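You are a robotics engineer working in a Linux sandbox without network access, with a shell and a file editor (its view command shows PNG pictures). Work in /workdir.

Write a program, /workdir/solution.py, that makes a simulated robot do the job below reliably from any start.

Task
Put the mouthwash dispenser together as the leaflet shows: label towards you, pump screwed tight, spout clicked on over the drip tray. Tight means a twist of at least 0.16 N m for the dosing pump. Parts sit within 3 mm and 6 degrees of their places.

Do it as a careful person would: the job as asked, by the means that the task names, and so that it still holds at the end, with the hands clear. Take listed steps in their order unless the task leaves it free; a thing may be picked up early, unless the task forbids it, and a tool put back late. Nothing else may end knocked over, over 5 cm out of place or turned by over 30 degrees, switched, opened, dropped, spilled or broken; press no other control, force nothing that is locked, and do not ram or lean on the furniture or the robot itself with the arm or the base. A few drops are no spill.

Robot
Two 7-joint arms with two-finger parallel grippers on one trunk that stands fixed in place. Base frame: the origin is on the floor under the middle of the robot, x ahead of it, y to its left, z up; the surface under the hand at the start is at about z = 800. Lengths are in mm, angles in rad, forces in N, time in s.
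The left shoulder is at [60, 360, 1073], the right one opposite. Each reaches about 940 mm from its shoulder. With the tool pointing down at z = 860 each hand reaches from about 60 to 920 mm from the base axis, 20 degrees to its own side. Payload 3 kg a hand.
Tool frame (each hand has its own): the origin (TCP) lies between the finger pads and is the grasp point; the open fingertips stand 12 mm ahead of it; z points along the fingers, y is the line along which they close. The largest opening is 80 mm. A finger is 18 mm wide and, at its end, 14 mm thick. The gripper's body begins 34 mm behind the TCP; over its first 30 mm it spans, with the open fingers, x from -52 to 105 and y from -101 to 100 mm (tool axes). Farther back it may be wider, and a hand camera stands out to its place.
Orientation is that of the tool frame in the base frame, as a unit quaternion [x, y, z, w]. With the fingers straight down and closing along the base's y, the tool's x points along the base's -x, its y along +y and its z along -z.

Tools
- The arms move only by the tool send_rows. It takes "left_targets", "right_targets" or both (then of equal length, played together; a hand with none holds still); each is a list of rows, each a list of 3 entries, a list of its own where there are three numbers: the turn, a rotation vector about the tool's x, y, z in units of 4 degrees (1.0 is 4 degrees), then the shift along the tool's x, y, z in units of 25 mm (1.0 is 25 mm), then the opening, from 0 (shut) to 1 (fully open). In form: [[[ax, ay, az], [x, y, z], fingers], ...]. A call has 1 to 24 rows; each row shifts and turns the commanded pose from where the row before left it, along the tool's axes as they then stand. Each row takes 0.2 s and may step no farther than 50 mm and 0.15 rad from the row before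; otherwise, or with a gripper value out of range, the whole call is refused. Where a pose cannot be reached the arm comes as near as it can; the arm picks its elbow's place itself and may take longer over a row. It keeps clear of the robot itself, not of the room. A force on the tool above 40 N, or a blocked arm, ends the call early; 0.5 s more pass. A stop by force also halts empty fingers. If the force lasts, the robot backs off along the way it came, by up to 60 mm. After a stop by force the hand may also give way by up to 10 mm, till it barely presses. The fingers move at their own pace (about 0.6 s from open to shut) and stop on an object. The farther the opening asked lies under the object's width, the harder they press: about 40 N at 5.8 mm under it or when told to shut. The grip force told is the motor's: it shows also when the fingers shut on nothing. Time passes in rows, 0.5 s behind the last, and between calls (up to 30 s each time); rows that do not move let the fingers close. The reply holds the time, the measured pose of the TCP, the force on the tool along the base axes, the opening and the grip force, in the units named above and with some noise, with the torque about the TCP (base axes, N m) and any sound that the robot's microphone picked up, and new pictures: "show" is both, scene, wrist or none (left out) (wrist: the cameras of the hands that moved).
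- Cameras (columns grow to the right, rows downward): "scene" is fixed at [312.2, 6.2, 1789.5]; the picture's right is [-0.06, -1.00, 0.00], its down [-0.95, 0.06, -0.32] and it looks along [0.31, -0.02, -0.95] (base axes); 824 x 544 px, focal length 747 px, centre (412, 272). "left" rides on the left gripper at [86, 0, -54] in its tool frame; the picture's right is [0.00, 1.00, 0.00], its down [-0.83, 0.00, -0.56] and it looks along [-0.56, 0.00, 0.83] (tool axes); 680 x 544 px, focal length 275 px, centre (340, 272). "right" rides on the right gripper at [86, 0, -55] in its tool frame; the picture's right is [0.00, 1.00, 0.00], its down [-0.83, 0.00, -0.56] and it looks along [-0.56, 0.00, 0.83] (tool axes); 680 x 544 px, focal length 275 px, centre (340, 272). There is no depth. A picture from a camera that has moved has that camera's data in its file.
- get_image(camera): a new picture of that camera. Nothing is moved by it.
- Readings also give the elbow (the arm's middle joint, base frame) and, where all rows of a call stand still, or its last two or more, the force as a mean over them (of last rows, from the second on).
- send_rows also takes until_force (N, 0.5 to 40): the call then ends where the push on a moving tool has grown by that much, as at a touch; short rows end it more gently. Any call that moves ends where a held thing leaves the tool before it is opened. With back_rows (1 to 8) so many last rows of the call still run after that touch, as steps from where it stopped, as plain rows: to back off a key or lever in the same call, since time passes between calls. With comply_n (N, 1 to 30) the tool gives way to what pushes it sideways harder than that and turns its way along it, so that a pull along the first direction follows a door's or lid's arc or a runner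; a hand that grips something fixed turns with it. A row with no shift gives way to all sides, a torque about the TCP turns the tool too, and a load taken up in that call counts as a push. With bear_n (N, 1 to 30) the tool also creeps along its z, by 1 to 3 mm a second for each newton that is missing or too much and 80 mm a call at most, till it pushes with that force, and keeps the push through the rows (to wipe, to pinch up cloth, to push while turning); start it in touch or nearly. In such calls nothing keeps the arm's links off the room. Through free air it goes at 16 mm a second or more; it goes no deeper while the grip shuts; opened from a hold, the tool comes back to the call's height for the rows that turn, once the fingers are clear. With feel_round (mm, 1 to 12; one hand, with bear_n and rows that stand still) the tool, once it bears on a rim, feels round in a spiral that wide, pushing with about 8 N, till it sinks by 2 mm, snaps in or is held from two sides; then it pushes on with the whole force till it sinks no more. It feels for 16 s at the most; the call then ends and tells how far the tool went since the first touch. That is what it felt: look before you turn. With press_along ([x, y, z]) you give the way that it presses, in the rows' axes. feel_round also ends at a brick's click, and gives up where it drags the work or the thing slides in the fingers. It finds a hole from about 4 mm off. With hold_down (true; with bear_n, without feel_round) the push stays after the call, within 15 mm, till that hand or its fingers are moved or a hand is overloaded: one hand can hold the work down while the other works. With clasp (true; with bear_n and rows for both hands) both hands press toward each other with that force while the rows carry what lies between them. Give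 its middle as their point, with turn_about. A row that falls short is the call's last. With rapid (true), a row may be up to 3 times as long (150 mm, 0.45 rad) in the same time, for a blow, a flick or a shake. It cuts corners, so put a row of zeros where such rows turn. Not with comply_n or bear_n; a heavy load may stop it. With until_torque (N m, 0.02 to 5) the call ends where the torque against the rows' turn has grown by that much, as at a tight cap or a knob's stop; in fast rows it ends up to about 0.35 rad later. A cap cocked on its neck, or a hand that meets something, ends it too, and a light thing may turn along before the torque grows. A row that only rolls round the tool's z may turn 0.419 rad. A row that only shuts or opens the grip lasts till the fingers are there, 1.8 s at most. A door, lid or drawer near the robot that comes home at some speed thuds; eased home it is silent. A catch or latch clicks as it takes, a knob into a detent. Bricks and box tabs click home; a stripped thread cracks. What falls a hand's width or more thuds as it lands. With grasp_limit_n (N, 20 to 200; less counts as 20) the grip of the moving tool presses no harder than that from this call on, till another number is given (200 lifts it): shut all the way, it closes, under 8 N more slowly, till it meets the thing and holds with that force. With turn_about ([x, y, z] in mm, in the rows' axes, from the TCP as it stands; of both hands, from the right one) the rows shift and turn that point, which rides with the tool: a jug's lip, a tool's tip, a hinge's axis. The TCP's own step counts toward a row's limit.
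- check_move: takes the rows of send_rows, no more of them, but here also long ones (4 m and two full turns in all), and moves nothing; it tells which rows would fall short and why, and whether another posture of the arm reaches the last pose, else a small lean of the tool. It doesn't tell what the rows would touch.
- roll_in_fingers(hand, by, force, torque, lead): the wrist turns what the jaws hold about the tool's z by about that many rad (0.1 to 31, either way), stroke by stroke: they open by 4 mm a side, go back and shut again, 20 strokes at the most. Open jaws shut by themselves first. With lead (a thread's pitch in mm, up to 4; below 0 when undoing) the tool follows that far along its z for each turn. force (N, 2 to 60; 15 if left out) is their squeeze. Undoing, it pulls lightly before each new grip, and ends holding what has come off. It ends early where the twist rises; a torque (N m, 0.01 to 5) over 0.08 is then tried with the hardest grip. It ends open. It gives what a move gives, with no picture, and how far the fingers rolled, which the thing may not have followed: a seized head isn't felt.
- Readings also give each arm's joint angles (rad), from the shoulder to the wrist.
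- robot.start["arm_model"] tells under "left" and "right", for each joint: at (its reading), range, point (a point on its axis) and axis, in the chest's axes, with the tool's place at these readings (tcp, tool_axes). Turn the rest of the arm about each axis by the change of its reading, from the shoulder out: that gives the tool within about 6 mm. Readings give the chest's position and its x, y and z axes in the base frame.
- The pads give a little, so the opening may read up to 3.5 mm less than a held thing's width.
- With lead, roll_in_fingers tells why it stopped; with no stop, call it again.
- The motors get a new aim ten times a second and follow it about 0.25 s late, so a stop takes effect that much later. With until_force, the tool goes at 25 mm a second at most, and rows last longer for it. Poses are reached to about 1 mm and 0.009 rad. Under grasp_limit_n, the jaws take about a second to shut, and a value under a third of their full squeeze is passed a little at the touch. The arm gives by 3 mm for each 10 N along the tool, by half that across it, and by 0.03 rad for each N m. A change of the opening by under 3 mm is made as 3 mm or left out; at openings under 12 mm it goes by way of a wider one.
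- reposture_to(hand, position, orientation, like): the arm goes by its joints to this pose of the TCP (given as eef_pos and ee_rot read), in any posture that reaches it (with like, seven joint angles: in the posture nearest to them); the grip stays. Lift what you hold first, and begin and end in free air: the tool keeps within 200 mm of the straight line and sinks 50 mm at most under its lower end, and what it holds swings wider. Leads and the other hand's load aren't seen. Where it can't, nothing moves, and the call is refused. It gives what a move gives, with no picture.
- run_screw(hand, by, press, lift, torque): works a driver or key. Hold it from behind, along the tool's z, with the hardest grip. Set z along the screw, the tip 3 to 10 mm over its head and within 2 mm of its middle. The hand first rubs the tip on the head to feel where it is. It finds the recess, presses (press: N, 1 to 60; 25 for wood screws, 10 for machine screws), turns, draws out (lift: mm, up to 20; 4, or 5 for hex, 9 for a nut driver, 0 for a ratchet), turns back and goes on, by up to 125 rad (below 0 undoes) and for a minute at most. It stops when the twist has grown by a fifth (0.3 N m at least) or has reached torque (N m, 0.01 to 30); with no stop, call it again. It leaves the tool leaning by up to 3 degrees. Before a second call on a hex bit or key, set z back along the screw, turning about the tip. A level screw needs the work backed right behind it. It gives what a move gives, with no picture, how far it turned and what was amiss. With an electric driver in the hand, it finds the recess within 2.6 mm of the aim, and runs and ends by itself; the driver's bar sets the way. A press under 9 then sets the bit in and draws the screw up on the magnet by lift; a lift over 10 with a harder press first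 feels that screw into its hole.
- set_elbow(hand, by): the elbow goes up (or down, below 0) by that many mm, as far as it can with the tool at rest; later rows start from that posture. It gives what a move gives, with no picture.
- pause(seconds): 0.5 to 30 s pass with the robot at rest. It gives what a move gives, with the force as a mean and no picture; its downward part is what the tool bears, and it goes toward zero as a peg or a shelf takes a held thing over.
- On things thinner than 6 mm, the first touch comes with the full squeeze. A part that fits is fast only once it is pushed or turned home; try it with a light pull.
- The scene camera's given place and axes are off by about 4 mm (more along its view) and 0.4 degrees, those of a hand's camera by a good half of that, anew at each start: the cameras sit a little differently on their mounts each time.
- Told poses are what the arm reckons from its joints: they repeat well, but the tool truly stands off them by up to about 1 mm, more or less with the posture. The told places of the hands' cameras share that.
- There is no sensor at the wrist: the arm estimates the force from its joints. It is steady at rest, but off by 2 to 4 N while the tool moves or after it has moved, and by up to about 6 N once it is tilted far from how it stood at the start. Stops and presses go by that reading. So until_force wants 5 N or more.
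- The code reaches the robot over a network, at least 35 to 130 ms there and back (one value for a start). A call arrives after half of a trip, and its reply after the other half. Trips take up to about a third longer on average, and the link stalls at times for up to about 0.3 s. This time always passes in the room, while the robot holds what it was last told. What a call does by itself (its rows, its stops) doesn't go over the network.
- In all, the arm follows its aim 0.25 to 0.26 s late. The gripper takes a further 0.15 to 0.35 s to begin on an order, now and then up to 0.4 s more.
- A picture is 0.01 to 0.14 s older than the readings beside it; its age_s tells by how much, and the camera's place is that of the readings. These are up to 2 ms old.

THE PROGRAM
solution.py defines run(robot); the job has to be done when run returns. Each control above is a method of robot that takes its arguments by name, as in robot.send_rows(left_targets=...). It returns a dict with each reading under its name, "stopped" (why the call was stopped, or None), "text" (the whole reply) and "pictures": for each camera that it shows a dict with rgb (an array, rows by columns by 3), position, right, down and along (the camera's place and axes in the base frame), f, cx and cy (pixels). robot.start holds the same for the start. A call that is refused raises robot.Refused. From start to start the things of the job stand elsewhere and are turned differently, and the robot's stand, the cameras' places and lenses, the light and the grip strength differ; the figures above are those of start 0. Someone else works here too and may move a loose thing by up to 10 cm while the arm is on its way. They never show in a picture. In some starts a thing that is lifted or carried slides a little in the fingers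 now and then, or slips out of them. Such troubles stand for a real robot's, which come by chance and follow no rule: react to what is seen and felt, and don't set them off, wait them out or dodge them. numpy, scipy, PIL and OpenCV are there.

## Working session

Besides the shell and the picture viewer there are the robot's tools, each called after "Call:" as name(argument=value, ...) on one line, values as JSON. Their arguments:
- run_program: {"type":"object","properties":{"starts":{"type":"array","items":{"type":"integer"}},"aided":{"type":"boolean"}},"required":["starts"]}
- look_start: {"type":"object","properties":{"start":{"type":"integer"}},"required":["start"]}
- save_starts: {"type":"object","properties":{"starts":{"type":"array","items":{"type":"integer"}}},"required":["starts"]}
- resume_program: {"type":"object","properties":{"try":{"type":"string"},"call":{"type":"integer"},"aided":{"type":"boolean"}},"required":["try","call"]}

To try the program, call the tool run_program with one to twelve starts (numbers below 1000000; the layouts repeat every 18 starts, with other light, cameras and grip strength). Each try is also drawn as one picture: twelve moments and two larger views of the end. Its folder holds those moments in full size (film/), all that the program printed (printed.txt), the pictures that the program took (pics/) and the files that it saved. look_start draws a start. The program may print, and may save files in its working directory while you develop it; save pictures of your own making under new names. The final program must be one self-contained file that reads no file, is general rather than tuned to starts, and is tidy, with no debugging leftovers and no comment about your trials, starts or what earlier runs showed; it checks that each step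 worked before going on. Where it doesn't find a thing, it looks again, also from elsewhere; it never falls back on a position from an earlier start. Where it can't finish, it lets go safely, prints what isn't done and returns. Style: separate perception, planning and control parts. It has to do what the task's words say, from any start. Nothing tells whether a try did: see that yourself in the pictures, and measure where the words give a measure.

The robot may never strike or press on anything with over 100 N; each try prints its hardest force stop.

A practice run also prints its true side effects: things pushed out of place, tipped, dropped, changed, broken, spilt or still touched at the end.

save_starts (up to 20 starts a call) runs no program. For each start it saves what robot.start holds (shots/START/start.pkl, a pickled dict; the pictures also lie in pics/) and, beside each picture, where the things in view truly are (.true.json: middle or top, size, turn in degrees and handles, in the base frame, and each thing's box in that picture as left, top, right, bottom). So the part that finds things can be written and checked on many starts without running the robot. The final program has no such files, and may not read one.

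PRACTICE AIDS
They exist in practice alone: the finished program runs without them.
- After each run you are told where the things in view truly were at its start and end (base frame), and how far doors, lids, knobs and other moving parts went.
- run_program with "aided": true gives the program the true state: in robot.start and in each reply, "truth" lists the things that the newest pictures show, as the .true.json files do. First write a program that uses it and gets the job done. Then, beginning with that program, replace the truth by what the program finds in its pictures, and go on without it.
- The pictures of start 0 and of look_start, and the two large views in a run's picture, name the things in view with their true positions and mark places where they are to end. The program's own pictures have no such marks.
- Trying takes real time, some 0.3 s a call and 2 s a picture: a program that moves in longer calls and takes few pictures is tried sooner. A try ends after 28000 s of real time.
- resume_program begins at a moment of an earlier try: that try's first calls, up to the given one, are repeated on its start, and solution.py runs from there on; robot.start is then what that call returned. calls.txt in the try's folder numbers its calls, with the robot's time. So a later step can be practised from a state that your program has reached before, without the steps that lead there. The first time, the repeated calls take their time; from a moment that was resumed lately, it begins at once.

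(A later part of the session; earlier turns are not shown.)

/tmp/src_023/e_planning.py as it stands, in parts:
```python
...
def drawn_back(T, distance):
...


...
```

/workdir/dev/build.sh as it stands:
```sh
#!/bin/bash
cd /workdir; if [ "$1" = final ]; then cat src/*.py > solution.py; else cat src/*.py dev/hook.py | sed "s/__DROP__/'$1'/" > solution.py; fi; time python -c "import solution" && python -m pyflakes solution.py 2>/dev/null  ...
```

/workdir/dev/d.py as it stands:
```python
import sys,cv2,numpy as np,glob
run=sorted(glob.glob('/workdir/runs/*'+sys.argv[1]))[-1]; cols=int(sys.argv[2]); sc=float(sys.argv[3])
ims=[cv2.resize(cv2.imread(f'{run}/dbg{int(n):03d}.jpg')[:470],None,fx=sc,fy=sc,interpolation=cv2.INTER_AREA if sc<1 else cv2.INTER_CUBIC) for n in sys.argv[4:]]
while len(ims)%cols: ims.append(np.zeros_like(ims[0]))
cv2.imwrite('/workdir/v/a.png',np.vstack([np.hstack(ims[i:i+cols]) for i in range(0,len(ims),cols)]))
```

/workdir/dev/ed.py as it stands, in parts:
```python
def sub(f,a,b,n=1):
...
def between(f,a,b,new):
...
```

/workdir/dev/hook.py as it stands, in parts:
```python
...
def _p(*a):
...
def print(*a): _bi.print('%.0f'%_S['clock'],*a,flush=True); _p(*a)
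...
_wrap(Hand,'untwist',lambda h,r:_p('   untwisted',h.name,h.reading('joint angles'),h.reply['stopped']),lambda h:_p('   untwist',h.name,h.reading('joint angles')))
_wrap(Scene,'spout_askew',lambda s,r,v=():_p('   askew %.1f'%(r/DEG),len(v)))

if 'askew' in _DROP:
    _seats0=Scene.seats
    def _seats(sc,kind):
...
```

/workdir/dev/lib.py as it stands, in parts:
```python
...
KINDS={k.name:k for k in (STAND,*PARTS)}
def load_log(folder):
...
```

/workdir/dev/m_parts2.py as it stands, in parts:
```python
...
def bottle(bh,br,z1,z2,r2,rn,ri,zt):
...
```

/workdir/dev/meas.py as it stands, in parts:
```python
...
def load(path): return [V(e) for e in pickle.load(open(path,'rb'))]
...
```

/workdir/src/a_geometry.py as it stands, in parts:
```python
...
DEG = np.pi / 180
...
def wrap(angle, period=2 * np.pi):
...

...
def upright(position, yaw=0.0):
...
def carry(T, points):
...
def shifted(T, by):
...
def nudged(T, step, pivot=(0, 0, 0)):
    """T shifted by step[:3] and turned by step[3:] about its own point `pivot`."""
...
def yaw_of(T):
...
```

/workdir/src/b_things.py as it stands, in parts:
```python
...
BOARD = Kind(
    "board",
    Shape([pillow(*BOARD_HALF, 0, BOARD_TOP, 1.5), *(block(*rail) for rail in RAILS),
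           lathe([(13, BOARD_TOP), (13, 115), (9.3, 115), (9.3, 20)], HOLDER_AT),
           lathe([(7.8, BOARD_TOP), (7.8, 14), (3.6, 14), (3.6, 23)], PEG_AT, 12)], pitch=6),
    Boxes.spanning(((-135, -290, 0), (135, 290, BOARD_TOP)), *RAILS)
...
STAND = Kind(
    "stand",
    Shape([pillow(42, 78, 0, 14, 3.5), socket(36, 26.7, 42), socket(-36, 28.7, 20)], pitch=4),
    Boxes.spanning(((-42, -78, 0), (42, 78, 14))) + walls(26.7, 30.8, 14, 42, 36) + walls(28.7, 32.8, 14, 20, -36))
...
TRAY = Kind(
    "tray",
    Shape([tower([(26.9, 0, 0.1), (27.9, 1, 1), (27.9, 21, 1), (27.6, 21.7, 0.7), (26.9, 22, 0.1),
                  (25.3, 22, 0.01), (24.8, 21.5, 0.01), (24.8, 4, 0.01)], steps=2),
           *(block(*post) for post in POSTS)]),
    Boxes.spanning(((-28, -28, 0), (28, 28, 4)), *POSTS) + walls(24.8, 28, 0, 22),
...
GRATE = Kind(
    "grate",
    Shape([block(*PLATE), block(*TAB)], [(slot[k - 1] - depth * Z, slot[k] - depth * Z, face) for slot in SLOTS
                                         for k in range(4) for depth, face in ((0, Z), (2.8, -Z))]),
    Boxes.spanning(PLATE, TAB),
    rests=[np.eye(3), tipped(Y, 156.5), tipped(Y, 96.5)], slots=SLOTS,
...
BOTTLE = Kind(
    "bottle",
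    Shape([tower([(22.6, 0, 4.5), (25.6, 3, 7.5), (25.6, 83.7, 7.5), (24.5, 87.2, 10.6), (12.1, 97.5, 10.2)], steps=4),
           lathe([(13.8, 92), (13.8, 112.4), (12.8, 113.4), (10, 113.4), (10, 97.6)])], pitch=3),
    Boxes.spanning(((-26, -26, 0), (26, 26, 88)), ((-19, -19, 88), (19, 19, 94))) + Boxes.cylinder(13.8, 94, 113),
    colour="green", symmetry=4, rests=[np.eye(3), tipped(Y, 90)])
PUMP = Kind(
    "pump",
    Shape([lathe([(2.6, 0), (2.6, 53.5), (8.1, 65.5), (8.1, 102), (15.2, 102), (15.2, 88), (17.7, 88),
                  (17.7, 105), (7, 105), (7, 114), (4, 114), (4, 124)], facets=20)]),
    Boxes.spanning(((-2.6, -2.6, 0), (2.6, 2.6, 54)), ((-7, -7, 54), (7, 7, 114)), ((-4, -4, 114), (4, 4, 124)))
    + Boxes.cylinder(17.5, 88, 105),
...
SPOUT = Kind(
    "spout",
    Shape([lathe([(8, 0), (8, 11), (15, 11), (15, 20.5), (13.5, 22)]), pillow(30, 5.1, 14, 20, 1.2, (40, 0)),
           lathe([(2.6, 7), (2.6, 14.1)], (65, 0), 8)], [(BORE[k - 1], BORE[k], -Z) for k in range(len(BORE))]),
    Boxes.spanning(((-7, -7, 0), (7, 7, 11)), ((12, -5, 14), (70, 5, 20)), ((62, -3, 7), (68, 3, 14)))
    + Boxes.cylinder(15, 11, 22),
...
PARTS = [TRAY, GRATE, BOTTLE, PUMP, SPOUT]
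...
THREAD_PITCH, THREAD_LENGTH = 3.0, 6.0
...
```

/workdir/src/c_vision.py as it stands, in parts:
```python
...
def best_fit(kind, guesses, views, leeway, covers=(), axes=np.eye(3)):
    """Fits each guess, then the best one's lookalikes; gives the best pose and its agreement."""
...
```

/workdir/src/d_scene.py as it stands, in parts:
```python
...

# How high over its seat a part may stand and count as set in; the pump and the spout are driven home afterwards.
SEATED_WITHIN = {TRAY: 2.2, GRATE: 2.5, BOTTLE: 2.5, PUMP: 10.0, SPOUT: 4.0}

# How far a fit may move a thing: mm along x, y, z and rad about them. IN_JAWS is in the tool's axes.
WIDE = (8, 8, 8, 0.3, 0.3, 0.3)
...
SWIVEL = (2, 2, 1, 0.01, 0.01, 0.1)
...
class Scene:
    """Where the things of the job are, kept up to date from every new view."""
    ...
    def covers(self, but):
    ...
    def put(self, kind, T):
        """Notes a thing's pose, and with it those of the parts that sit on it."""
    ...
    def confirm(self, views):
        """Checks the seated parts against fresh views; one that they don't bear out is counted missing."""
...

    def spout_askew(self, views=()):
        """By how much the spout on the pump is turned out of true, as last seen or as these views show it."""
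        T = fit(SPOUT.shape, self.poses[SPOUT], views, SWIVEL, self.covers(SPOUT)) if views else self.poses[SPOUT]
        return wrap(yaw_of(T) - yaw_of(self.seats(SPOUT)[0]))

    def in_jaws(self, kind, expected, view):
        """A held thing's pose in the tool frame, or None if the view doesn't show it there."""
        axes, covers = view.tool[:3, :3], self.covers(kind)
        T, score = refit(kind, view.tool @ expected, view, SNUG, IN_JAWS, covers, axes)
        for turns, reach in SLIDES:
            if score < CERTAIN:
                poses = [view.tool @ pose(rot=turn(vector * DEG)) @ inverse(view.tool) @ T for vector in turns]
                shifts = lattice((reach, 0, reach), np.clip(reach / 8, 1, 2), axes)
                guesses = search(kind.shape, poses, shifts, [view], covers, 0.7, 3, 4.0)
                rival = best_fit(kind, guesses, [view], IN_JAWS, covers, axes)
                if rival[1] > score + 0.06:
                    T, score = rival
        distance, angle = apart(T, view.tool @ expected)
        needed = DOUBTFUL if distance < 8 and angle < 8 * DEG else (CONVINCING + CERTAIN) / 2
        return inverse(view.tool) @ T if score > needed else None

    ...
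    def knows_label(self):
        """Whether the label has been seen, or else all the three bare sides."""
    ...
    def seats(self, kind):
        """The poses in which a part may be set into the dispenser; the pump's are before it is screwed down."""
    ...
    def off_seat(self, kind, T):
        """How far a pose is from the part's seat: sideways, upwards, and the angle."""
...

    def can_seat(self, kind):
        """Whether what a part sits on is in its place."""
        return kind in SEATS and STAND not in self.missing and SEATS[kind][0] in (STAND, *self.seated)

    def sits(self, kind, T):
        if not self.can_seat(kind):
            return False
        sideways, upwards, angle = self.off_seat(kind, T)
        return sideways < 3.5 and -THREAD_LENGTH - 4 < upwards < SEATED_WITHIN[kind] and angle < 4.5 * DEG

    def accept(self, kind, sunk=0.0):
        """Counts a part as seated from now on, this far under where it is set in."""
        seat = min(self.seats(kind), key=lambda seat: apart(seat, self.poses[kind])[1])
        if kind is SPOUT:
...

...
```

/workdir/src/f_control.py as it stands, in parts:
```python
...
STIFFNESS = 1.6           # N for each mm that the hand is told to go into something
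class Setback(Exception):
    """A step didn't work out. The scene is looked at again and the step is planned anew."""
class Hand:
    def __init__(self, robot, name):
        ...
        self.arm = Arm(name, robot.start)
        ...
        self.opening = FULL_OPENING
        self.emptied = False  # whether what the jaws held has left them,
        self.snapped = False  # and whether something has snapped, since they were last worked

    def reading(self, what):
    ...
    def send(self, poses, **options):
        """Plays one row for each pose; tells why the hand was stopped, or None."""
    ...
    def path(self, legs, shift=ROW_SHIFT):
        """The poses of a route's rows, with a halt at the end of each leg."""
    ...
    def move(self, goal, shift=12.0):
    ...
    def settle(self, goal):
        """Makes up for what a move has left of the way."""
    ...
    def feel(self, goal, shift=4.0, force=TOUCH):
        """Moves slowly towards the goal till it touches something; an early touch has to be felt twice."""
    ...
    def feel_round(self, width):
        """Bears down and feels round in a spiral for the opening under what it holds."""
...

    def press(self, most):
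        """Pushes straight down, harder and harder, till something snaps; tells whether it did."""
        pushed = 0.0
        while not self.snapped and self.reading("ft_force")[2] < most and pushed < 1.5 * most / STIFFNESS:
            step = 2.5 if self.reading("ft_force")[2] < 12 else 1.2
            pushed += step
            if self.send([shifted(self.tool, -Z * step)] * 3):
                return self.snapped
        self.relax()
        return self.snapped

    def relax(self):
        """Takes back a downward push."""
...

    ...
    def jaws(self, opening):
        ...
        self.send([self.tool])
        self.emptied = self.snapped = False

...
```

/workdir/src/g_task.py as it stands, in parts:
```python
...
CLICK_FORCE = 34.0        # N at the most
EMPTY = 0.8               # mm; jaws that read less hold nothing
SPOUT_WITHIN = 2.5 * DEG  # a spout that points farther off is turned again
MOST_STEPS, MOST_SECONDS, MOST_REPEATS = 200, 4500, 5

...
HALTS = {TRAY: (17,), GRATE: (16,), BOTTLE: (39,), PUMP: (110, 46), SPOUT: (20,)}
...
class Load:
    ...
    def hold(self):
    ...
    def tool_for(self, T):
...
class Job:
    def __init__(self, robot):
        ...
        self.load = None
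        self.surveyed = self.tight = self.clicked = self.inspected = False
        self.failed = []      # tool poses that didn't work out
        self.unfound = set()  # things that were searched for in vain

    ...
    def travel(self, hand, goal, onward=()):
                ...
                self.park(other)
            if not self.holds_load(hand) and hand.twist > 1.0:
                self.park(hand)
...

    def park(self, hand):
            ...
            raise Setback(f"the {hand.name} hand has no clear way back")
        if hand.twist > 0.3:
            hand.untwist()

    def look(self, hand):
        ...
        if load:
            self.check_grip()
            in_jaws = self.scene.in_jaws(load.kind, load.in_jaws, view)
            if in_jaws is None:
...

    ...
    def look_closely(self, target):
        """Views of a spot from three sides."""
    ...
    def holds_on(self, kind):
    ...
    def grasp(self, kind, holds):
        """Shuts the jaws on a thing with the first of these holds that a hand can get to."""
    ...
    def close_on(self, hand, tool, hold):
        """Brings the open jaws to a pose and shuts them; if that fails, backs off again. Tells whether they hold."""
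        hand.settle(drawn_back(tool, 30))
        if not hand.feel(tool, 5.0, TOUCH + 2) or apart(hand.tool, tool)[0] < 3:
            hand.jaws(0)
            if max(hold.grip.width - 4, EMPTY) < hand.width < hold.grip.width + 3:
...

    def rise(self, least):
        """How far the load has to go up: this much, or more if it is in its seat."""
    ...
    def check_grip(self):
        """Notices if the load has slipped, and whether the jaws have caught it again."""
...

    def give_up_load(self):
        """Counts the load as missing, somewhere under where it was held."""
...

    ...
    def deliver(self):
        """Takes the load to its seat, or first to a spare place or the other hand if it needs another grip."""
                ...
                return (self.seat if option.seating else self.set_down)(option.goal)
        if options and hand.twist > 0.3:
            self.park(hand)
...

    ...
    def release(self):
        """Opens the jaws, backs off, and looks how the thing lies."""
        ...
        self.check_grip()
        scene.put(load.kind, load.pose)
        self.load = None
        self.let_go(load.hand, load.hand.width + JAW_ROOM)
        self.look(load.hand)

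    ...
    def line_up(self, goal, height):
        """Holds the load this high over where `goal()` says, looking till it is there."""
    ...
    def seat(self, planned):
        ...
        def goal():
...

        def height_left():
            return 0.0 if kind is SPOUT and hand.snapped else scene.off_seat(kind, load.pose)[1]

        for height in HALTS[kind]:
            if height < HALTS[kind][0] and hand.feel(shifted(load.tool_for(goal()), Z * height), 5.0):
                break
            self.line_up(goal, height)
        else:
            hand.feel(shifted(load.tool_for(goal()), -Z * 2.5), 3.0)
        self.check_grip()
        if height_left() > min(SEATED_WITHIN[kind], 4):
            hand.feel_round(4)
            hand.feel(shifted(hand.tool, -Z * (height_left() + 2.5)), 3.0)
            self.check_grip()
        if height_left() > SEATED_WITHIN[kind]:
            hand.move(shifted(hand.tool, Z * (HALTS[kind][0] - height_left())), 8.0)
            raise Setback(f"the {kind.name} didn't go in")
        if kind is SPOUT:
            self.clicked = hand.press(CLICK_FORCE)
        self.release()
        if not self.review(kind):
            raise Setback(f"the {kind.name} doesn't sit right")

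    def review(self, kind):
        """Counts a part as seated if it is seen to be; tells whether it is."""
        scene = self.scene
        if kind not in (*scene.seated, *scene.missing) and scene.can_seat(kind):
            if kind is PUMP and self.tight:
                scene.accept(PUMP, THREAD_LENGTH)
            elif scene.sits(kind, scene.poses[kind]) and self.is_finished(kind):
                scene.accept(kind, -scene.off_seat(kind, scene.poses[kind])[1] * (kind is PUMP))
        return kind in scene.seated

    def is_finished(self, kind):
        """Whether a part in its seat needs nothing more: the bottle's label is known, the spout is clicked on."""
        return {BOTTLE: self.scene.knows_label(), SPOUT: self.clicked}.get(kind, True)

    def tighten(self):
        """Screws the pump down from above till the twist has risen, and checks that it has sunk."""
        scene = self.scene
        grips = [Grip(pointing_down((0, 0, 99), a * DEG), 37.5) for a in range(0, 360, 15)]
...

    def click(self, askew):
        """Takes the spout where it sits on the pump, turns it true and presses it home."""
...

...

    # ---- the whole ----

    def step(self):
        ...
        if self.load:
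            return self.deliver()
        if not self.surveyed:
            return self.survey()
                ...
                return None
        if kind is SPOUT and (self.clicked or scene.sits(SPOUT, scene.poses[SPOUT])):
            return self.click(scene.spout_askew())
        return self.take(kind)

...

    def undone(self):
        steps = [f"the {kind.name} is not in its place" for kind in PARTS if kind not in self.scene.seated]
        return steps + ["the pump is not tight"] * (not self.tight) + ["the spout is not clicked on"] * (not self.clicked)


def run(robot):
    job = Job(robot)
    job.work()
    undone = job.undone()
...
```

Call:
run_program(starts=[96,97,98,99,100,101], aided=true)

```text
start 96: the program ran to its end; ended at 539 s after 292 calls; force stops 0; side effects: none; picture: runs/026_start96/film.png
truly, at the start (base frame, mm): drip tray middle [451.0, -46.0, 819.0], turned -91.0 degrees; drip grate middle [690.0, -206.0, 820.0], turned 77.0 degrees; square mouthwash bottle middle [658.0, 37.0, 865.0], turned -32.0 degrees; dosing pump middle [565.0, -316.0, 822.0], turned 174.0 degrees; pump spout middle [681.0, -306.0, 818.0], turned 127.0 degrees; dispenser stand middle [550.0, -60.0, 830.0], turned -90.0 degrees; grey work board middle [590.0, -60.0, 857.0], turned -90.0 degrees; cleaning check card middle [580.0, -540.0, 800.0], turned -88.0 degrees; check stamp middle [750.0, -460.0, 834.0], turned -90.0 degrees; dispenser leaflet middle [833.0, -60.0, 933.0], turned -90.0 degrees; new toilet roll middle [860.0, -370.0, 857.0], turned 0.0 degrees; measuring jug middle [820.0, 270.0, 872.0], turned 140.0 degrees; ink pad middle [764.0, -625.0, 807.0], turned 0.0 degrees; night light middle [925.0, -560.0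, 963.0], turned -90.0 degrees
truly, at the end (base frame, mm): drip tray middle [550.0, -95.0, 834.0], turned 180.0 degrees; drip grate middle [549.0, -95.0, 849.0], turned -90.0 degrees; square mouthwash bottle middle [550.0, -24.0, 879.0], turned -88.0 degrees; dosing pump middle [550.0, -24.0, 896.0], turned 60.0 degrees; pump spout middle [550.0, -51.0, 960.0], turned -90.0 degrees; mug middle [650.0, 470.0, 847.0], turned 0.0 degrees; cleaning check card middle [580.0, -540.0, 800.0], turned -88.0 degrees
truly, parts that move: glass cleaner spray trigger turns from 0 (shut) to 20 (open) degrees: -0 at the start, -0 to -0 on the way, -0 at the end; bathroom cleaner spray trigger turns from 0 (shut) to 20 (open) degrees: -0 at the start, -0 to -0 on the way, -0 at the end; ink pad lid turns from 0 (shut) to 180 (open) degrees: 180 at the start, 180 to 180 on the way, 180 at the end
223 Setback: the right hand was stopped: stopped in row 24 (right hand): the held thing left the tool; the commanded pose is now the measured one.
227 Setback: the pump slipped out of the jaws.
411 Setback: the right hand was stopped: stopped in row 4 (right hand): the held thing left the tool; the commanded pose is now the measured one.
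414 Setback: the spout slipped out of the jaws.
488 Setback: the spout doesn't sit right.
539 The dispenser is put together.
539 real 981 s

start 97: the program ran to its end; ended at 643 s after 357 calls; force stops 0; side effects: none; picture: runs/026_start97/film.png
truly, at the start (base frame, mm): drip tray middle [636.0, 155.0, 820.0], turned -176.0 degrees; drip grate middle [629.0, -224.0, 826.0], turned 69.0 degrees; square mouthwash bottle middle [841.0, 21.0, 865.0], turned 11.0 degrees; dosing pump middle [742.0, -269.0, 822.0], turned 93.0 degrees; pump spout middle [664.0, -314.0, 818.0], turned -168.0 degrees; dispenser stand middle [700.0, -60.0, 830.0], turned -90.0 degrees; cleaning check card middle [730.0, -540.0, 800.0], turned -88.0 degrees; grey work board middle [740.0, -60.0, 857.0], turned -90.0 degrees; check stamp middle [900.0, -460.0, 834.0], turned -90.0 degrees
truly, at the end (base frame, mm): drip tray middle [700.0, -95.0, 834.0], turned -180.0 degrees; drip grate middle [700.0, -95.0, 849.0], turned -90.0 degrees; square mouthwash bottle middle [700.0, -24.0, 879.0], turned -88.0 degrees; dosing pump middle [700.0, -24.0, 896.0], turned -146.0 degrees; pump spout middle [700.0, -51.0, 959.0], turned -91.0 degrees
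truly, parts that move: glass cleaner spray trigger turns from 0 (shut) to 20 (open) degrees: -0 at the start, -0 to -0 on the way, -0 at the end; ink pad lid turns from 0 (shut) to 180 (open) degrees: 180 at the start, 180 to 180 on the way, 180 at the end
94 Setback: the right hand was stopped: stopped in row 8 (right hand): the held thing left the tool; the commanded pose is now the measured one.
98 Setback: the tray slipped out of the jaws.
132 Setback: the tray is not where it was.
204 Setback: the right hand was stopped: stopped in row 4 (right hand): the held thing left the tool; the commanded pose is now the measured one.
208 Setback: the grate slipped out of the jaws.
337 Setback: the right hand was stopped: stopped in row 6 (right hand): the held thing left the tool; the commanded pose is now the measured one.
341 Setback: the pump slipped out of the jaws.
643 The dispenser is put together.
643 real 1133 s

start 98: the program ran to its end; ended at 451 s after 234 calls; force stops 0; side effects: none; picture: runs/026_start98/film.png
truly, at the start (base frame, mm): drip tray middle [647.0, 129.0, 820.0], turned -122.0 degrees; drip grate middle [698.0, -142.0, 825.0], turned 15.0 degrees; square mouthwash bottle middle [752.0, 120.0, 865.0], turned -72.0 degrees; dosing pump middle [623.0, -148.0, 822.0], turned 74.0 degrees; pump spout middle [829.0, 96.0, 818.0], turned 81.0 degrees; mug middle [800.0, 520.0, 847.0], turned 0.0 degrees; dispenser stand middle [700.0, -10.0, 830.0], turned -90.0 degrees; glass cleaner spray trigger middle [963.0, 465.0, 1025.0], turned to -0.0 degrees (shut 0.0, open 20.0); cleaning check card middle [730.0, -490.0, 800.0], turned -88.0 degrees; grey work board middle [740.0, -10.0, 857.0], turned -90.0 degrees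; measuring jug middle [970.0, 320.0, 872.0], turned 140.0 degrees; check stamp middle [900.0, -410.0, 834.0], turned -90.0 degrees
truly, at the end (base frame, mm): drip tray middle [700.0, -46.0, 834.0], turned -180.0 degrees; drip grate middle [699.0, -47.0, 849.0], turned -90.0 degrees; square mouthwash bottle middle [700.0, 26.0, 879.0], turned -88.0 degrees; dosing pump middle [700.0, 26.0, 896.0], turned -166.0 degrees; pump spout middle [700.0, -2.0, 959.0], turned -91.0 degrees
truly, parts that move: glass cleaner spray trigger turns from 0 (shut) to 20 (open) degrees: -0 at the start, -0 to -0 on the way, -0 at the end
402 Setback: the spout doesn't sit right.
451 The dispenser is put together.
451 real 895 s

start 99: the program ran to its end; ended at 1042 s after 497 calls; force stops 0; side effects: none; picture: runs/026_start99/film.png
truly, at the start (base frame, mm): drip tray middle [551.0, 195.0, 819.0], turned -16.0 degrees; drip grate middle [636.0, -97.0, 825.0], turned 94.0 degrees; square mouthwash bottle middle [771.0, 81.0, 865.0], turned 3.0 degrees; dosing pump middle [688.0, -208.0, 822.0], turned -21.0 degrees; pump spout middle [701.0, 209.0, 818.0], turned -150.0 degrees; dispenser stand middle [650.0, 40.0, 830.0], turned -90.0 degrees; grey work board middle [690.0, 40.0, 857.0], turned -90.0 degrees; cleaning check card middle [680.0, -440.0, 800.0], turned -88.0 degrees; check stamp middle [850.0, -360.0, 834.0], turned -90.0 degrees
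truly, at the end (base frame, mm): drip tray middle [650.0, 4.0, 834.0], turned 89.0 degrees; drip grate middle [650.0, 3.0, 849.0], turned -91.0 degrees; square mouthwash bottle middle [463.0, -85.0, 856.0], turned -92.0 degrees; dosing pump middle [463.0, -85.0, 879.0], turned 42.0 degrees; pump spout middle [701.0, 209.0, 818.0], turned -150.0 degrees; cleaning check card middle [680.0, -440.0, 800.0], turned -88.0 degrees
truly, parts that move: ink pad lid turns from 0 (shut) to 180 (open) degrees: 180 at the start, 180 to 180 on the way, 180 at the end
151 Setback: the tray is not where it was.
352 Setback: the pump doesn't sit right.
385 Setback: the pump couldn't be made out in the jaws.
609 Setback: the pump is not in sight.
709 Setback: the jaws missed the bottle.
776 Setback: the jaws missed the bottle.
860 Setback: the jaws missed the bottle.
958 Setback: the bottle is not where it was.
986 Setback: the jaws missed the bottle.
1038 Setback: the jaws missed the bottle.
1042 Not done: the bottle is not in its place; the pump is not in its place; the spout is not in its place; the pump is not tight; the spout is not clicked on.
1042 real 1975 s

start 100: the program ran to its end; ended at 547 s after 271 calls; force stops 0; side effects: none; picture: runs/026_start100/film.png
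truly, at the start (base frame, mm): drip tray middle [797.0, 264.0, 820.0], turned 107.0 degrees; drip grate middle [599.0, 87.0, 819.0], turned 65.0 degrees; square mouthwash bottle middle [829.0, 163.0, 865.0], turned 125.0 degrees; dosing pump middle [680.0, -167.0, 826.0], turned 85.0 degrees; pump spout middle [772.0, -38.0, 818.0], turned 179.0 degrees; cleaning check card middle [730.0, -390.0, 800.0], turned -88.0 degrees; dispenser stand middle [700.0, 90.0, 830.0], turned -90.0 degrees; grey work board middle [740.0, 90.0, 857.0], turned -90.0 degrees; check stamp middle [900.0, -310.0, 834.0], turned -90.0 degrees; glass cleaner spray trigger middle [963.0, 565.0, 1025.0], turned to -0.0 degrees (shut 0.0, open 20.0); measuring jug middle [970.0, 420.0, 872.0], turned 140.0 degrees
truly, at the end (base frame, mm): drip tray middle [701.0, 55.0, 834.0], turned 90.0 degrees; drip grate middle [701.0, 56.0, 849.0], turned -90.0 degrees; square mouthwash bottle middle [700.0, 128.0, 879.0], turned -92.0 degrees; dosing pump middle [700.0, 128.0, 896.0], turned -160.0 degrees; pump spout middle [701.0, 100.0, 959.0], turned -89.0 degrees
truly, parts that move: glass cleaner spray trigger turns from 0 (shut) to 20 (open) degrees: -0 at the start, -0 to -0 on the way, -0 at the end; ink pad lid turns from 0 (shut) to 180 (open) degrees: 180 at the start, 180 to 180 on the way, 180 at the end; second drawer unit drawer slides from 0 (shut) to 535 (open) mm: 0 at the start, 0 to 0 on the way, 0 at the end; left cupboard door turns from 0 (shut) to 108 (open) degrees: 0 at the start, 0 to 0 on the way, 0 at the end
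547 The dispenser is put together.
547 real 1006 s

start 101: the program ran to its end; ended at 563 s after 269 calls; force stops 0; side effects: none; picture: runs/026_start101/film.png
truly, at the start (base frame, mm): drip tray middle [580.0, 185.0, 819.0], turned 131.0 degrees; drip grate middle [779.0, -14.0, 820.0], turned 99.0 degrees; square mouthwash bottle middle [632.0, 17.0, 865.0], turned -151.0 degrees; dosing pump middle [801.0, -89.0, 826.0], turned -137.0 degrees; pump spout middle [675.0, -280.0, 818.0], turned 124.0 degrees; mug middle [750.0, 420.0, 847.0], turned 0.0 degrees; dispenser stand middle [650.0, -110.0, 830.0], turned -90.0 degrees; glass cleaner spray trigger middle [913.0, 365.0, 1025.0], turned to -0.0 degrees (shut 0.0, open 20.0); grey work board middle [690.0, -110.0, 857.0], turned -90.0 degrees; bathroom cleaner spray trigger middle [873.0, 485.0, 1025.0], turned to -0.0 degrees (shut 0.0, open 20.0); measuring jug middle [920.0, 220.0, 872.0], turned 140.0 degrees
truly, at the end (base frame, mm): drip tray middle [650.0, -146.0, 834.0], turned 90.0 degrees; drip grate middle [650.0, -146.0, 849.0], turned -90.0 degrees; square mouthwash bottle middle [650.0, -74.0, 879.0], turned -92.0 degrees; dosing pump middle [650.0, -74.0, 896.0], turned 178.0 degrees; pump spout middle [656.0, -101.0, 959.0], turned -78.0 degrees; mug middle [750.0, 420.0, 847.0], turned 0.0 degrees
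truly, parts that move: glass cleaner spray trigger turns from 0 (shut) to 20 (open) degrees: -0 at the start, -0 to -0 on the way, -0 at the end; bathroom cleaner spray trigger turns from 0 (shut) to 20 (open) degrees: -0 at the start, -0 to -0 on the way, -0 at the end; ink pad lid turns from 0 (shut) to 180 (open) degrees: 180 at the start, 180 to 180 on the way, 180 at the end
507 Setback: the spout doesn't sit right.
562 The dispenser is put together.
562 real 1043 s
```

```bash
cd /workdir; t(){ awk -v a=$2 -v b=$3 '$1>=a && $1<=b' runs/026_start$1/trace.txt | cut -c1-210; }; t 99 290 400; echo; t 101 470 570; for s in 96 97 98 100; do echo $s; grep -E "askew|CLICK|untwist" runs/026_start$s/trace.txt | cut -c1-150; done
```

```text
  295   look 35 l [ 612.3 -178.7  883.2] head 158 lean 40 j3 -0.4 | pump 0.72 [-0.9 -0.2  0.1]
  298   look 36 l [ 636.5 -188.4  852.2] head 159 lean 40 j3 -0.4 | pump 0.71 [-0.7 -0.2  0.1]
  304    jaws 0 -> 34.2
  306   look 37 l [ 641.  -189.8  847.7] head 158 lean 40 j3 -0.4 | pump 0.74 [-0.5 -0.7 -0.9]
  306    plan pump 1 holds; lS 1.6(0.0 w34), lS 1.6(0.0 w34), lS 1.6(0.0 w34)
  312 SEAT pump
  312   look 38 l [ 650.3   76.1 1046.6] head -134 lean 41 j3 0.2 | bottle 0.82, pump 0.74 [-1.  -1.  -0.2]
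  320   look 39 l [650.3  76.7 983.5] head -135 lean 40 j3 0.2 | stand 0.78 [-0.4 -0.5  0.4], tray 0.55, grate 0.78, bottle 0.77, pump 0.73 [-0.8 -0.3 -0.3]
  328    stop: the force on the tool changed by as much as w  [650.8  75.4 944.5] F [-0.1 -0.7  0.2] w 34.2
  329    stop: the force on the tool changed by as much as w  [650.8  75.8 943.6] F [ 0.4 -1.  -1.8] w 34.2
  329    off seat pump 0.9 5.7 0.4
  347    feel_round [645.5  77.3 939.2]
  347    off seat pump 5.0 1.3 0.6
  349    stop: the force on the tool changed by as much as w  [645.9  77.3 939.1] F [ 1.3 -1.3  0.2] w 34.2
  349    off seat pump 4.6 1.2 0.8
  350    jaws 44 -> 44.2
  352   look 40 l [673.3 105.3 984.1] head -136 lean 41 j3 0.2 | bottle 0.71, pump 0.24 [-6.1 -1.1  1.3]
  352    off seat pump 4.5 1.0 0.8
  352 Setback: the pump doesn't sit right.
  352 TAKE pump
  352    plan pump 76 holds; lS 1.8(0.9 w35), lS 1.8(0.9 w35), lS 1.8(0.9 w35), lS 2.3(1.4 w35)
  356   look 41 l [ 670.2  102.  1000.2] head -135 lean 30 j3 0.2 | bottle 0.73, pump 0.74 [-0.4 -0.8  0.4]
  359   look 42 l [662.8  88.2 964.6] head -136 lean 31 j3 0.2 | stand 0.69 [-0.6 -0.7  0.4], grate 0.74, bottle 0.72, pump 0.72 [-0.4 -0.8  0.5]
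  366    jaws 0 -> 34.3
  366    off seat pump 1.3 0.6 1.1
  371   look 43 l [ 699.1  123.  1048.4] head -136 lean 31 j3 0.2 | pump 0.31 [ 2.8  2.8 -0.8]
  371 PUT ASIDE
  381    stop: the force on the tool changed by as much as w  [476.  -70.  918.2] F [-0.2 -0.5  1.6] w 34.3
  382    stop: the force on the tool changed by as much as w  [476.2 -69.9 918.2] F [ 0.3 -0.8  0.9] w 34.3
  384    jaws 44 -> 44.2
  385 Setback: the pump couldn't be made out in the jaws.
  395   look 44 l [491.8 -32.3 937.9] head 65 lean 10 j3 -0.1 | pump? 0.12 [ 12.1  14.  -65.5]
  400   look 45 l [472.7 -71.2 945.3] head 0 lean 10 j3 -0.1 | pump? 0.14 [ 12.1  14.  -65.5]

  471    stop: the force on the tool changed by as much as w  [649.9 -73.4 975.3] F [-3.6 -1.6  1.7] w 29.0
  472    stop: the force on the tool changed by as much as w  [649.7 -73.2 975. ] F [-2.3 -2.1  0.7] w 29.0
  472    off seat spout 0.4 8.2 0.2
  491    feel_round [648.8 -73.8 970. ]
  491    off seat spout 1.2 3.3 0.4
  492    stop: the force on the tool changed by as much as w  [649.1 -73.4 968.3] F [-0.6 -2.8  4.8] w 29.0
  492    off seat spout 0.7 1.6 0.3
  502    stop:  snap [650. -73. 967.] F [-2.1 -2.7 24.4] w 29.0
  504    jaws 39 -> 38.9
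  507   look 48 r [ 651.7  -85.2 1029.5] head 103 lean 12 j3 0.7 | bottle 0.70, pump 0.52, spout 0.86 [-0.9  3.6 -1.9]
  507    off seat spout 6.4 -2.3 14.0
  507 Setback: the spout doesn't sit right.
  507    askew 13.9 0
  507 CLICK
  512    untwist right [-0.6 -0.8  0.4  2.6  0.3  1.2 -0.9]
  512    untwisted right [-0.1 -0.7  0.   2.6  0.   1.2 -0.6] None
  519   look 49 l [ 648.9  -74.  1033. ] head -76 lean 2 j3 0.4 | pump 0.37, spout 0.76 [ 1.6 -3.4 -3.8]
  522   look 50 l [649.9 -76.3 989.9] head -75 lean 2 j3 0.4 | bottle 0.60, pump 0.42, spout 0.80 [ 0.9 -1.9 -0.9]
  529    jaws 0 -> 28.8
  532    jaws 39 -> 38.6
  534   look 51 l [ 650.3  -74.5 1024.1] head -90 lean 1 j3 0.5 | bottle 0.72, pump 0.46, spout 0.57 [-5.3 -1.6 -0.7]
  534    off seat spout 1.7 -1.1 1.4
  534 INSPECT
  544   look 52 l [ 666.1  -73.2 1018.8] head 65 lean 10 j3 0.1 | bottle 0.62, pump 0.37, spout 0.53
  550   look 53 l [ 643.2 -108.9 1024.6] head 0 lean 10 j3 0.2 | bottle 0.56, pump 0.48, spout 0.52
  556   look 54 l [ 654.6 -125.6 1024.6] head -80 lean 0 j3 0.4 | bottle 0.75, pump 0.56, spout 0.56
  556    askew 0.4 3
  562 The dispenser is put together.
  562 real 1043 s
96
  114    untwist left [-2.2  1.1  2.3  2.6 -0.7  1.5  0. ]
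  114    untwisted left [-0.1 -0.7  0.   2.6  0.   1.2 -0.6] None
  312    untwist left [-0.6 -0.8  0.4  2.6  0.3  1.3 -0.9]
  312    untwisted left [-0.1 -0.7 -0.   2.6 -0.   1.2 -0.6] None
  488    askew -25.6 0
  488 CLICK
  534    askew 0.3 3
97
  123    untwist right [ 0.3 -0.8 -0.4  2.6 -0.3  1.2 -0.4]
  123    untwisted right [-0.1 -0.7 -0.   2.6 -0.   1.2 -0.6] None
  310    untwist left [-2.3  1.   2.4  2.6 -0.6  1.4 -0. ]
  310    untwisted left [-0.1 -0.7  0.   2.6  0.   1.2 -0.6] None
  592    askew -4.6 3
  592 CLICK
  637    askew -0.7 3
98
  107    untwist right [ 0.3 -0.8 -0.4  2.6 -0.3  1.2 -0.4]
  107    untwisted right [-0.1 -0.7 -0.   2.7  0.   1.2 -0.6] None
  402    askew -14.2 0
  402 CLICK
  446    askew -0.3 3
100
  144    untwist right [ 0.3 -0.8 -0.3  2.6 -0.2  1.2 -0.4]
  144    untwisted right [-0.1 -0.7  0.   2.6  0.   1.2 -0.6] None
  226    untwist right [ 0.3 -0.8 -0.4  2.6 -0.3  1.2 -0.4]
  226    untwisted right [-0.1 -0.7 -0.   2.7 -0.   1.2 -0.6] None
  345    untwist right [ 0.7 -0.9 -0.7  2.6 -0.5  1.4 -0.1]
  345    untwisted right [-0.1 -0.7 -0.   2.7 -0.   1.2 -0.6] None
  494    askew 3.3 3
  494 CLICK
  500    untwist right [ 0.4 -0.8 -0.4  2.6 -0.3  1.3 -0.3]
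  500    untwisted right [-0.1 -0.7 -0.   2.6 -0.   1.2 -0.6] None
  542    askew 0.6 3
```

```bash
cd /workdir; python dev/d.py 026_start101 3 0.8 48 49 50 51 52 53; python - <<'E'
import pickle
for s in (96,97,98,100,101):
    log=pickle.load(open(f'runs/026_start{s}/log.pkl','rb'))
    print(s,[(e['n'],e['truth'].get('dosing pump',{}).get('yaw'),e['truth'].get('pump spout',{}).get('yaw'),e['truth'].get('square mouthwash bottle',{}).get('yaw')) for e in log[-12:]])
print(log[-1]['truth']['pump spout'])
E
```

```text
96 [(47, 36.0, 122.0, -88.0), (48, 36.0, 122.0, -88.0), (49, 36.0, 121.0, -88.0), (50, 36.0, -116.0, -88.0), (51, 36.0, -115.0, -88.0), (52, 35.0, -115.0, -89.0), (53, 35.0, -115.0, -89.0), (54, 35.0, -115.0, -89.0), (55, 60.0, -90.0, -88.0), (56, 60.0, -90.0, -88.0), (57, 60.0, -90.0, -88.0), (58, 60.0, -90.0, -88.0)]
97 [(63, -149.0, -94.0, -89.0), (64, -149.0, -94.0, -89.0), (65, -150.0, -94.0, -89.0), (66, -150.0, -94.0, -89.0), (67, -150.0, -94.0, -89.0), (68, -150.0, -94.0, -89.0), (69, -150.0, -94.0, -89.0), (70, -150.0, -94.0, -89.0), (71, -146.0, -91.0, -88.0), (72, -146.0, -91.0, -88.0), (73, -146.0, -91.0, -88.0), (74, -146.0, -91.0, -88.0)]
98 [(37, -179.0, 81.0, -88.0), (38, -179.0, 81.0, -88.0), (39, -179.0, 82.0, -88.0), (40, -179.0, -104.0, -88.0), (41, -179.0, -104.0, -88.0), (42, 180.0, -105.0, -90.0), (43, 180.0, -105.0, -90.0), (44, 180.0, -105.0, -90.0), (45, -166.0, -91.0, -88.0), (46, -166.0, -91.0, -88.0), (47, -166.0, -91.0, -88.0), (48, -166.0, -91.0, -88.0)]
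100 [(41, -156.0, 179.0, -88.0), (42, -156.0, -86.0, -88.0), (43, -157.0, -86.0, -89.0), (44, -157.0, -86.0, -89.0), (45, -157.0, -86.0, -89.0), (46, -157.0, -86.0, -89.0), (47, -157.0, -86.0, -89.0), (48, -157.0, -86.0, -89.0), (49, -160.0, -89.0, -92.0), (50, -160.0, -89.0, -92.0), (51, -160.0, -89.0, -92.0), (52, -160.0, -89.0, -92.0)]
101 [(43, 180.0, 124.0, -90.0), (44, 180.0, 124.0, -90.0), (45, 180.0, 124.0, -90.0), (46, 180.0, 124.0, -90.0), (47, 180.0, -76.0, -90.0), (48, 179.0, -76.0, -90.0), (49, 179.0, -76.0, -90.0), (50, 179.0, -76.0, -90.0), (51, 178.0, -78.0, -92.0), (52, 178.0, -78.0, -92.0), (53, 178.0, -78.0, -92.0), (54, 178.0, -78.0, -92.0)]
{'name': 'pump spout', 'centre': [656.0, -101.0, 959.0], 'size': [85.0, 30.0, 22.0], 'yaw': -78.0, 'tilt': 0, 'foot_top_z': [948.0, 971.0]}
```

View /workdir/v/a.png

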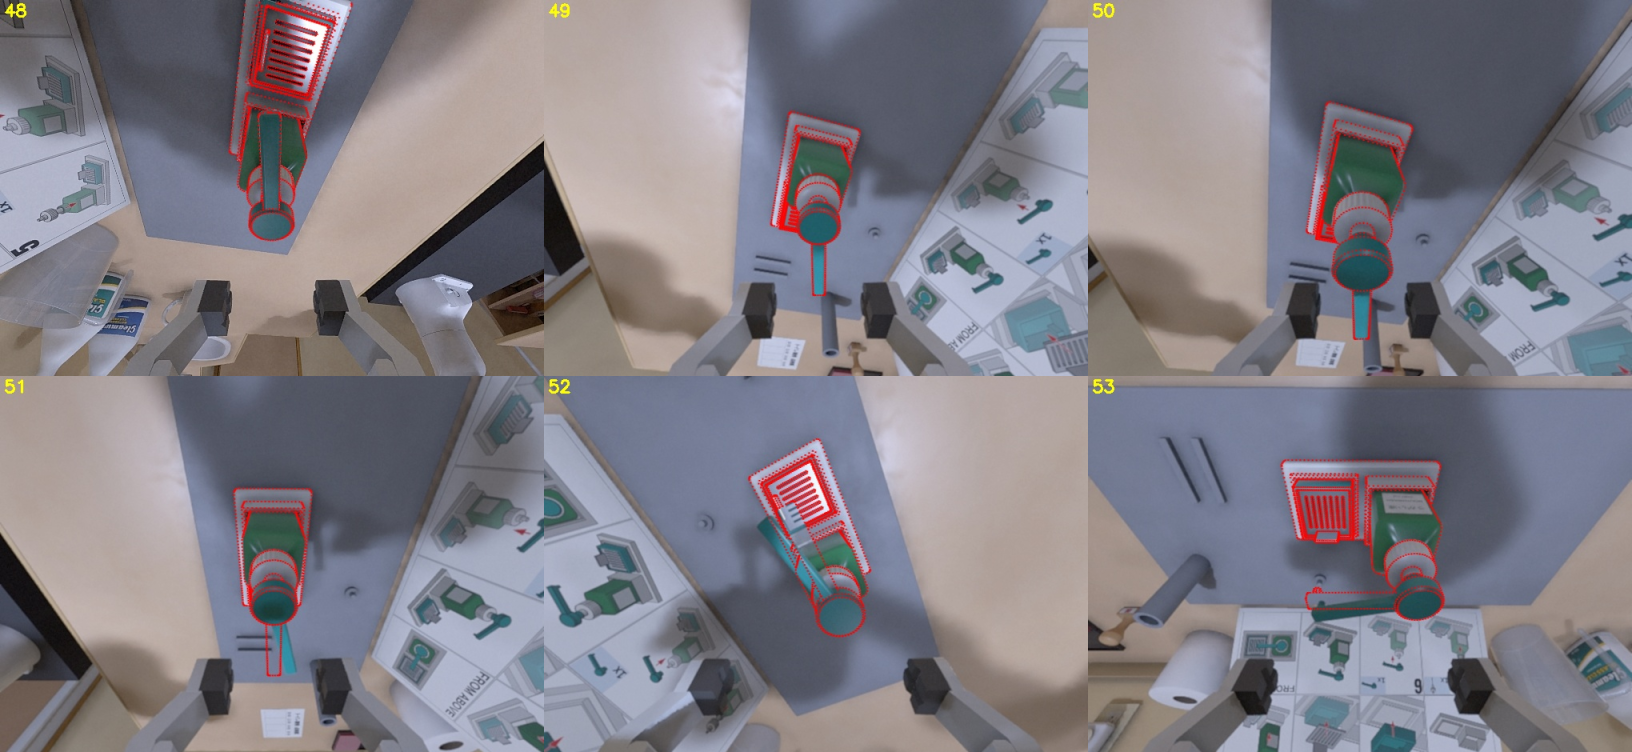

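```bash
cd /workdir && python - <<'E'
import sys; sys.path.insert(0,'dev')
from ed import *
between('d_scene.py','# How high over its seat','# How far a fit may','''# How far a part may be from its seat and count as set in: sideways, upwards and in angle.
# The pump can't but find the neck's middle, and it and the spout are driven home afterwards.
SEATED_WITHIN = {TRAY: (3.5, 2.2, 4.5 * DEG), GRATE: (3.5, 2.5, 4.5 * DEG), BOTTLE: (3.5, 2.5, 4.5 * DEG),
                 PUMP: (9.0, 10.0, 10 * DEG), SPOUT: (3.5, 4.0, 4.5 * DEG)}

''')
between('d_scene.py','''        if not self.can_seat(kind):
            return False
        sideways''','''    def accept(''','''        if not self.can_seat(kind):
            return False
        offsets = self.off_seat(kind, T)
        return offsets[1] > -THREAD_LENGTH - 4 and all(np.less(offsets, SEATED_WITHIN[kind]))

''')
between('d_scene.py','''    def spout_askew(''','''    def in_jaws(''','''    def swivelled(self, kind, views):
        """A seated part's pose, with its turn about its own axis measured anew."""
        guesses = [self.poses[kind] @ upright((0, 0, 0), a * DEG) for a in range(-24, 25, 6)]
        return best_fit(kind, guesses, views, SWIVEL, self.covers(kind))[0]

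''')
sub('d_scene.py','''    def can_seat(self, kind):''','''    def spout_askew(self, T):
        return wrap(yaw_of(T) - yaw_of(self.seats(SPOUT)[0]))

    def can_seat(self, kind):''')
# control
sub('f_control.py','''        self.emptied = False  # whether what the jaws held has left them,
        self.snapped = False  # and whether something has snapped, since they were last worked
''','''        self.emptied = False  # whether what the jaws held has left them since they were last worked
        self.snapped = False  # whether something has snapped since they took hold
''')
sub('f_control.py','self.emptied = self.snapped = False','self.emptied = False')
between('f_control.py','''    def press(self, most):''','''    def relax(''','''    def press(self, most):
        """Pushes straight down, harder and harder, till something snaps."""
        pushed = 0.0
        while not self.snapped and self.reading("ft_force")[2] < most and pushed < 1.5 * most / STIFFNESS:
            step = 2.5 if self.reading("ft_force")[2] < 12 else 1.2
            pushed += step
            if self.send([shifted(self.tool, -Z * step)] * 3):
                return
        self.relax()

''')
# task
sub('g_task.py','SPOUT_WITHIN = 2.5 * DEG  # a spout that points farther off is turned again\n','SPOUT_WITHIN = 6 * DEG\nTWISTED = 0.6             # rad; an arm twisted this much is put right at its home\n')
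sub('g_task.py','if hand.twist > 0.3:','if hand.twist > TWISTED:')
sub('g_task.py','if options and hand.twist > 0.3:','if options and hand.twist > TWISTED:')
sub('g_task.py','hand.twist > 1.0:','hand.twist > 2 * TWISTED:')
sub('g_task.py','''        self.surveyed = self.tight = self.clicked = self.inspected = False
''','''        self.surveyed = self.tight = self.clicked = self.inspected = False
        self.askew = 0.0      # of the spout, as the inspection finds it
''')
sub('g_task.py','''        hand.settle(drawn_back(tool, 30))
''','''        hand.settle(drawn_back(tool, 30))
        hand.snapped = False
''')
sub('g_task.py','''    def give_up_load(self):''','''    def is_caught(self):
        """Whether the load has met the thread or clicked on, so that lifting it would lift the bottle."""
        load = self.load
        return load.kind is PUMP and self.scene.sits(PUMP, load.pose) or load.kind is SPOUT and load.hand.snapped

    def give_up_load(self):''')
sub('g_task.py','''        self.check_grip()
        hand.send(hand.path([(shifted(hand.tool, Z * self.rise(40))''','''        if self.is_caught():
            self.release()
            return
        self.check_grip()
        hand.send(hand.path([(shifted(hand.tool, Z * self.rise(40))''')
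sub('g_task.py','''        scene.put(load.kind, load.pose)
        self.load = None
''','''        scene.put(load.kind, load.pose)
        self.clicked |= load.kind is SPOUT and load.hand.snapped
        self.load = None
''')
between('g_task.py','''        def height_left():''','''    def tighten(''','''        def height_left():
            return scene.off_seat(kind, load.pose)[1]

        for height in HALTS[kind]:
            if height < HALTS[kind][0] and hand.feel(shifted(load.tool_for(goal()), Z * height), 5.0):
                break
            self.line_up(goal, height)
        else:
            hand.feel(shifted(load.tool_for(goal()), -Z * 2.5), 3.0)
        self.check_grip()
        if height_left() > min(SEATED_WITHIN[kind][1], 4):
            hand.feel_round(2 if kind is PUMP else 4)
            hand.feel(shifted(hand.tool, -Z * (height_left() + 2.5)), 3.0)
            self.check_grip()
        if height_left() > SEATED_WITHIN[kind][1] and not self.is_caught():
            hand.move(shifted(hand.tool, Z * (HALTS[kind][0] - height_left())), 8.0)
            raise Setback(f"the {kind.name} didn't go in")
        self.leave_seated()

    def leave_seated(self):
        """Lets go of the load in its seat. The spout is first turned true and clicked on; it can't be turned after."""
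        load, hand = self.load, self.load.hand
        if load.kind is SPOUT and not hand.snapped:
            self.look(hand)
            hand.move(load.tool_for(nudged(load.pose, (0, 0, 0, 0, 0, -self.scene.spout_askew(load.pose)))))
            hand.press(CLICK_FORCE)
        self.release()
        if not self.review(load.kind):
            raise Setback(f"the {load.kind.name} doesn't sit right")

    def review(self, kind):
        """Counts a part as seated if it is seen to be and needs nothing more; tells whether it is."""
        scene = self.scene
        if kind not in (*scene.seated, *scene.missing) and scene.can_seat(kind):
            sits, upwards = scene.sits(kind, scene.poses[kind]), scene.off_seat(kind, scene.poses[kind])[1]
            if kind is PUMP and (sits or self.tight):
                scene.accept(PUMP, THREAD_LENGTH if self.tight else -upwards)
            elif {BOTTLE: sits and scene.knows_label(), SPOUT: self.clicked}.get(kind, sits):
                scene.accept(kind)
        return kind in scene.seated

''')
between('g_task.py','''    def click(self''','''    # ---- the whole''','''    def click(self):
        """Takes the spout where it sits loose on the pump, and clicks it on."""
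        self.grasp(SPOUT, [hold for hold in self.holds_on(SPOUT) if hold.grip.seats(SPOUT)])
        self.leave_seated()

    def inspect(self):
        """Looks at the dispenser from three sides; a part that isn't seen in its seat no longer counts as seated."""
        scene = self.scene
        views = self.look_closely(carry(scene.poses[STAND], (0, 0, 80)))
        scene.confirm(views)
        self.inspected = len(scene.seated) == len(PARTS)
        if self.inspected and views:
            self.askew = scene.spout_askew(scene.swivelled(SPOUT, views))

''')
sub('g_task.py','''        if kind is SPOUT and (self.clicked or scene.sits(SPOUT, scene.poses[SPOUT])):
            return self.click(scene.spout_askew())''','''        if kind is SPOUT and scene.sits(SPOUT, scene.poses[SPOUT]):
            return self.click()''')
sub('g_task.py','''            return self.deliver()
''','''            return self.leave_seated() if self.is_caught() else self.deliver()
''')
between('g_task.py','''    def undone(self):''','''

def run(robot)''','''    def undone(self):
        checks = {f"the {kind.name} is not in its place": kind in self.scene.seated for kind in PARTS}
        checks["the pump is not tight"] = self.tight
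        checks["the spout is not clicked on"] = self.clicked
        checks[f"the spout points {abs(self.askew) / DEG:.0f} degrees off"] = abs(self.askew) < SPOUT_WITHIN
        return [fault for fault, passed in checks.items() if not passed]
''')
s=open('dev/hook.py').read()
s=s.replace("lambda s,r,v=():_p('   askew %.1f'%(r/DEG),len(v))","lambda s,r,T:_p('   askew %.1f'%(r/DEG))")
s=s[:s.index("\nif 'askew' in _DROP")]
open('dev/hook.py','w').write(s)
E
dev/build.sh; cd dev; export OMP_NUM_THREADS=1; cat > t_sw.py <<'E'
from lib import *
from multiprocessing import Pool
def one(f):
    if not os.path.exists(f+'/log.pkl'): return
    log=load_log(f); es=[log[n] for n in sorted(log)[-3:]]
    if not es or 'spout' not in es[-1].get('seated',{}): return
    e=es[-1]; sc=Scene(); sc.poses=dict(e['P']); sc.poses[BOARD]=e['board']; sc.missing={}; sc.seated={KINDS[n]:T for n,T in e['seated'].items()}
    T=sc.swivelled(SPOUT,[x['view'] for x in es]); t=[x['truth']['pump spout']['yaw'] for x in es if 'pump spout' in x['truth']]
    return '%s %.1f true %s'%(f[-11:],sc.spout_askew(T)/DEG,t[-1]+90 if t else None)
if __name__=='__main__':
    with Pool(2) as p: print('; '.join(filter(None,p.map(one,sorted(glob.glob('/workdir/runs/02[236]_start*'))))))
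E
python t_sw.py
```

```text
022_start72 -0.4 true 0.0; 022_start73 -1.5 true -2.0; 022_start74 0.0 true 0.0; 022_start76 0.6 true 1.0; 022_start78 -3.6 true -4.0; 022_start79 0.1 true 0.0; 022_start80 0.0 true 0.0; 022_start81 0.1 true 0.0; 023_start84 0.4 true 0.0; 023_start85 -0.6 true 0.0; 023_start86 -1.2 true -1.0; 023_start87 0.7 true 1.0; 023_start88 -0.8 true 0.0; 023_start89 -2.7 true -3.0; 023_start90 -0.0 true -1.0; 023_start91 0.5 true 0.0; 023_start93 -1.3 true -1.0; 023_start94 0.2 true 0.0; 26_start100 0.6 true 1.0; 26_start101 11.5 true 12.0; 026_start96 0.3 true 0.0; 026_start97 -0.7 true -1.0; 026_start98 -1.5 true -1.0
real	0m0.825s
user	0m0.894s
sys	0m0.081s
```

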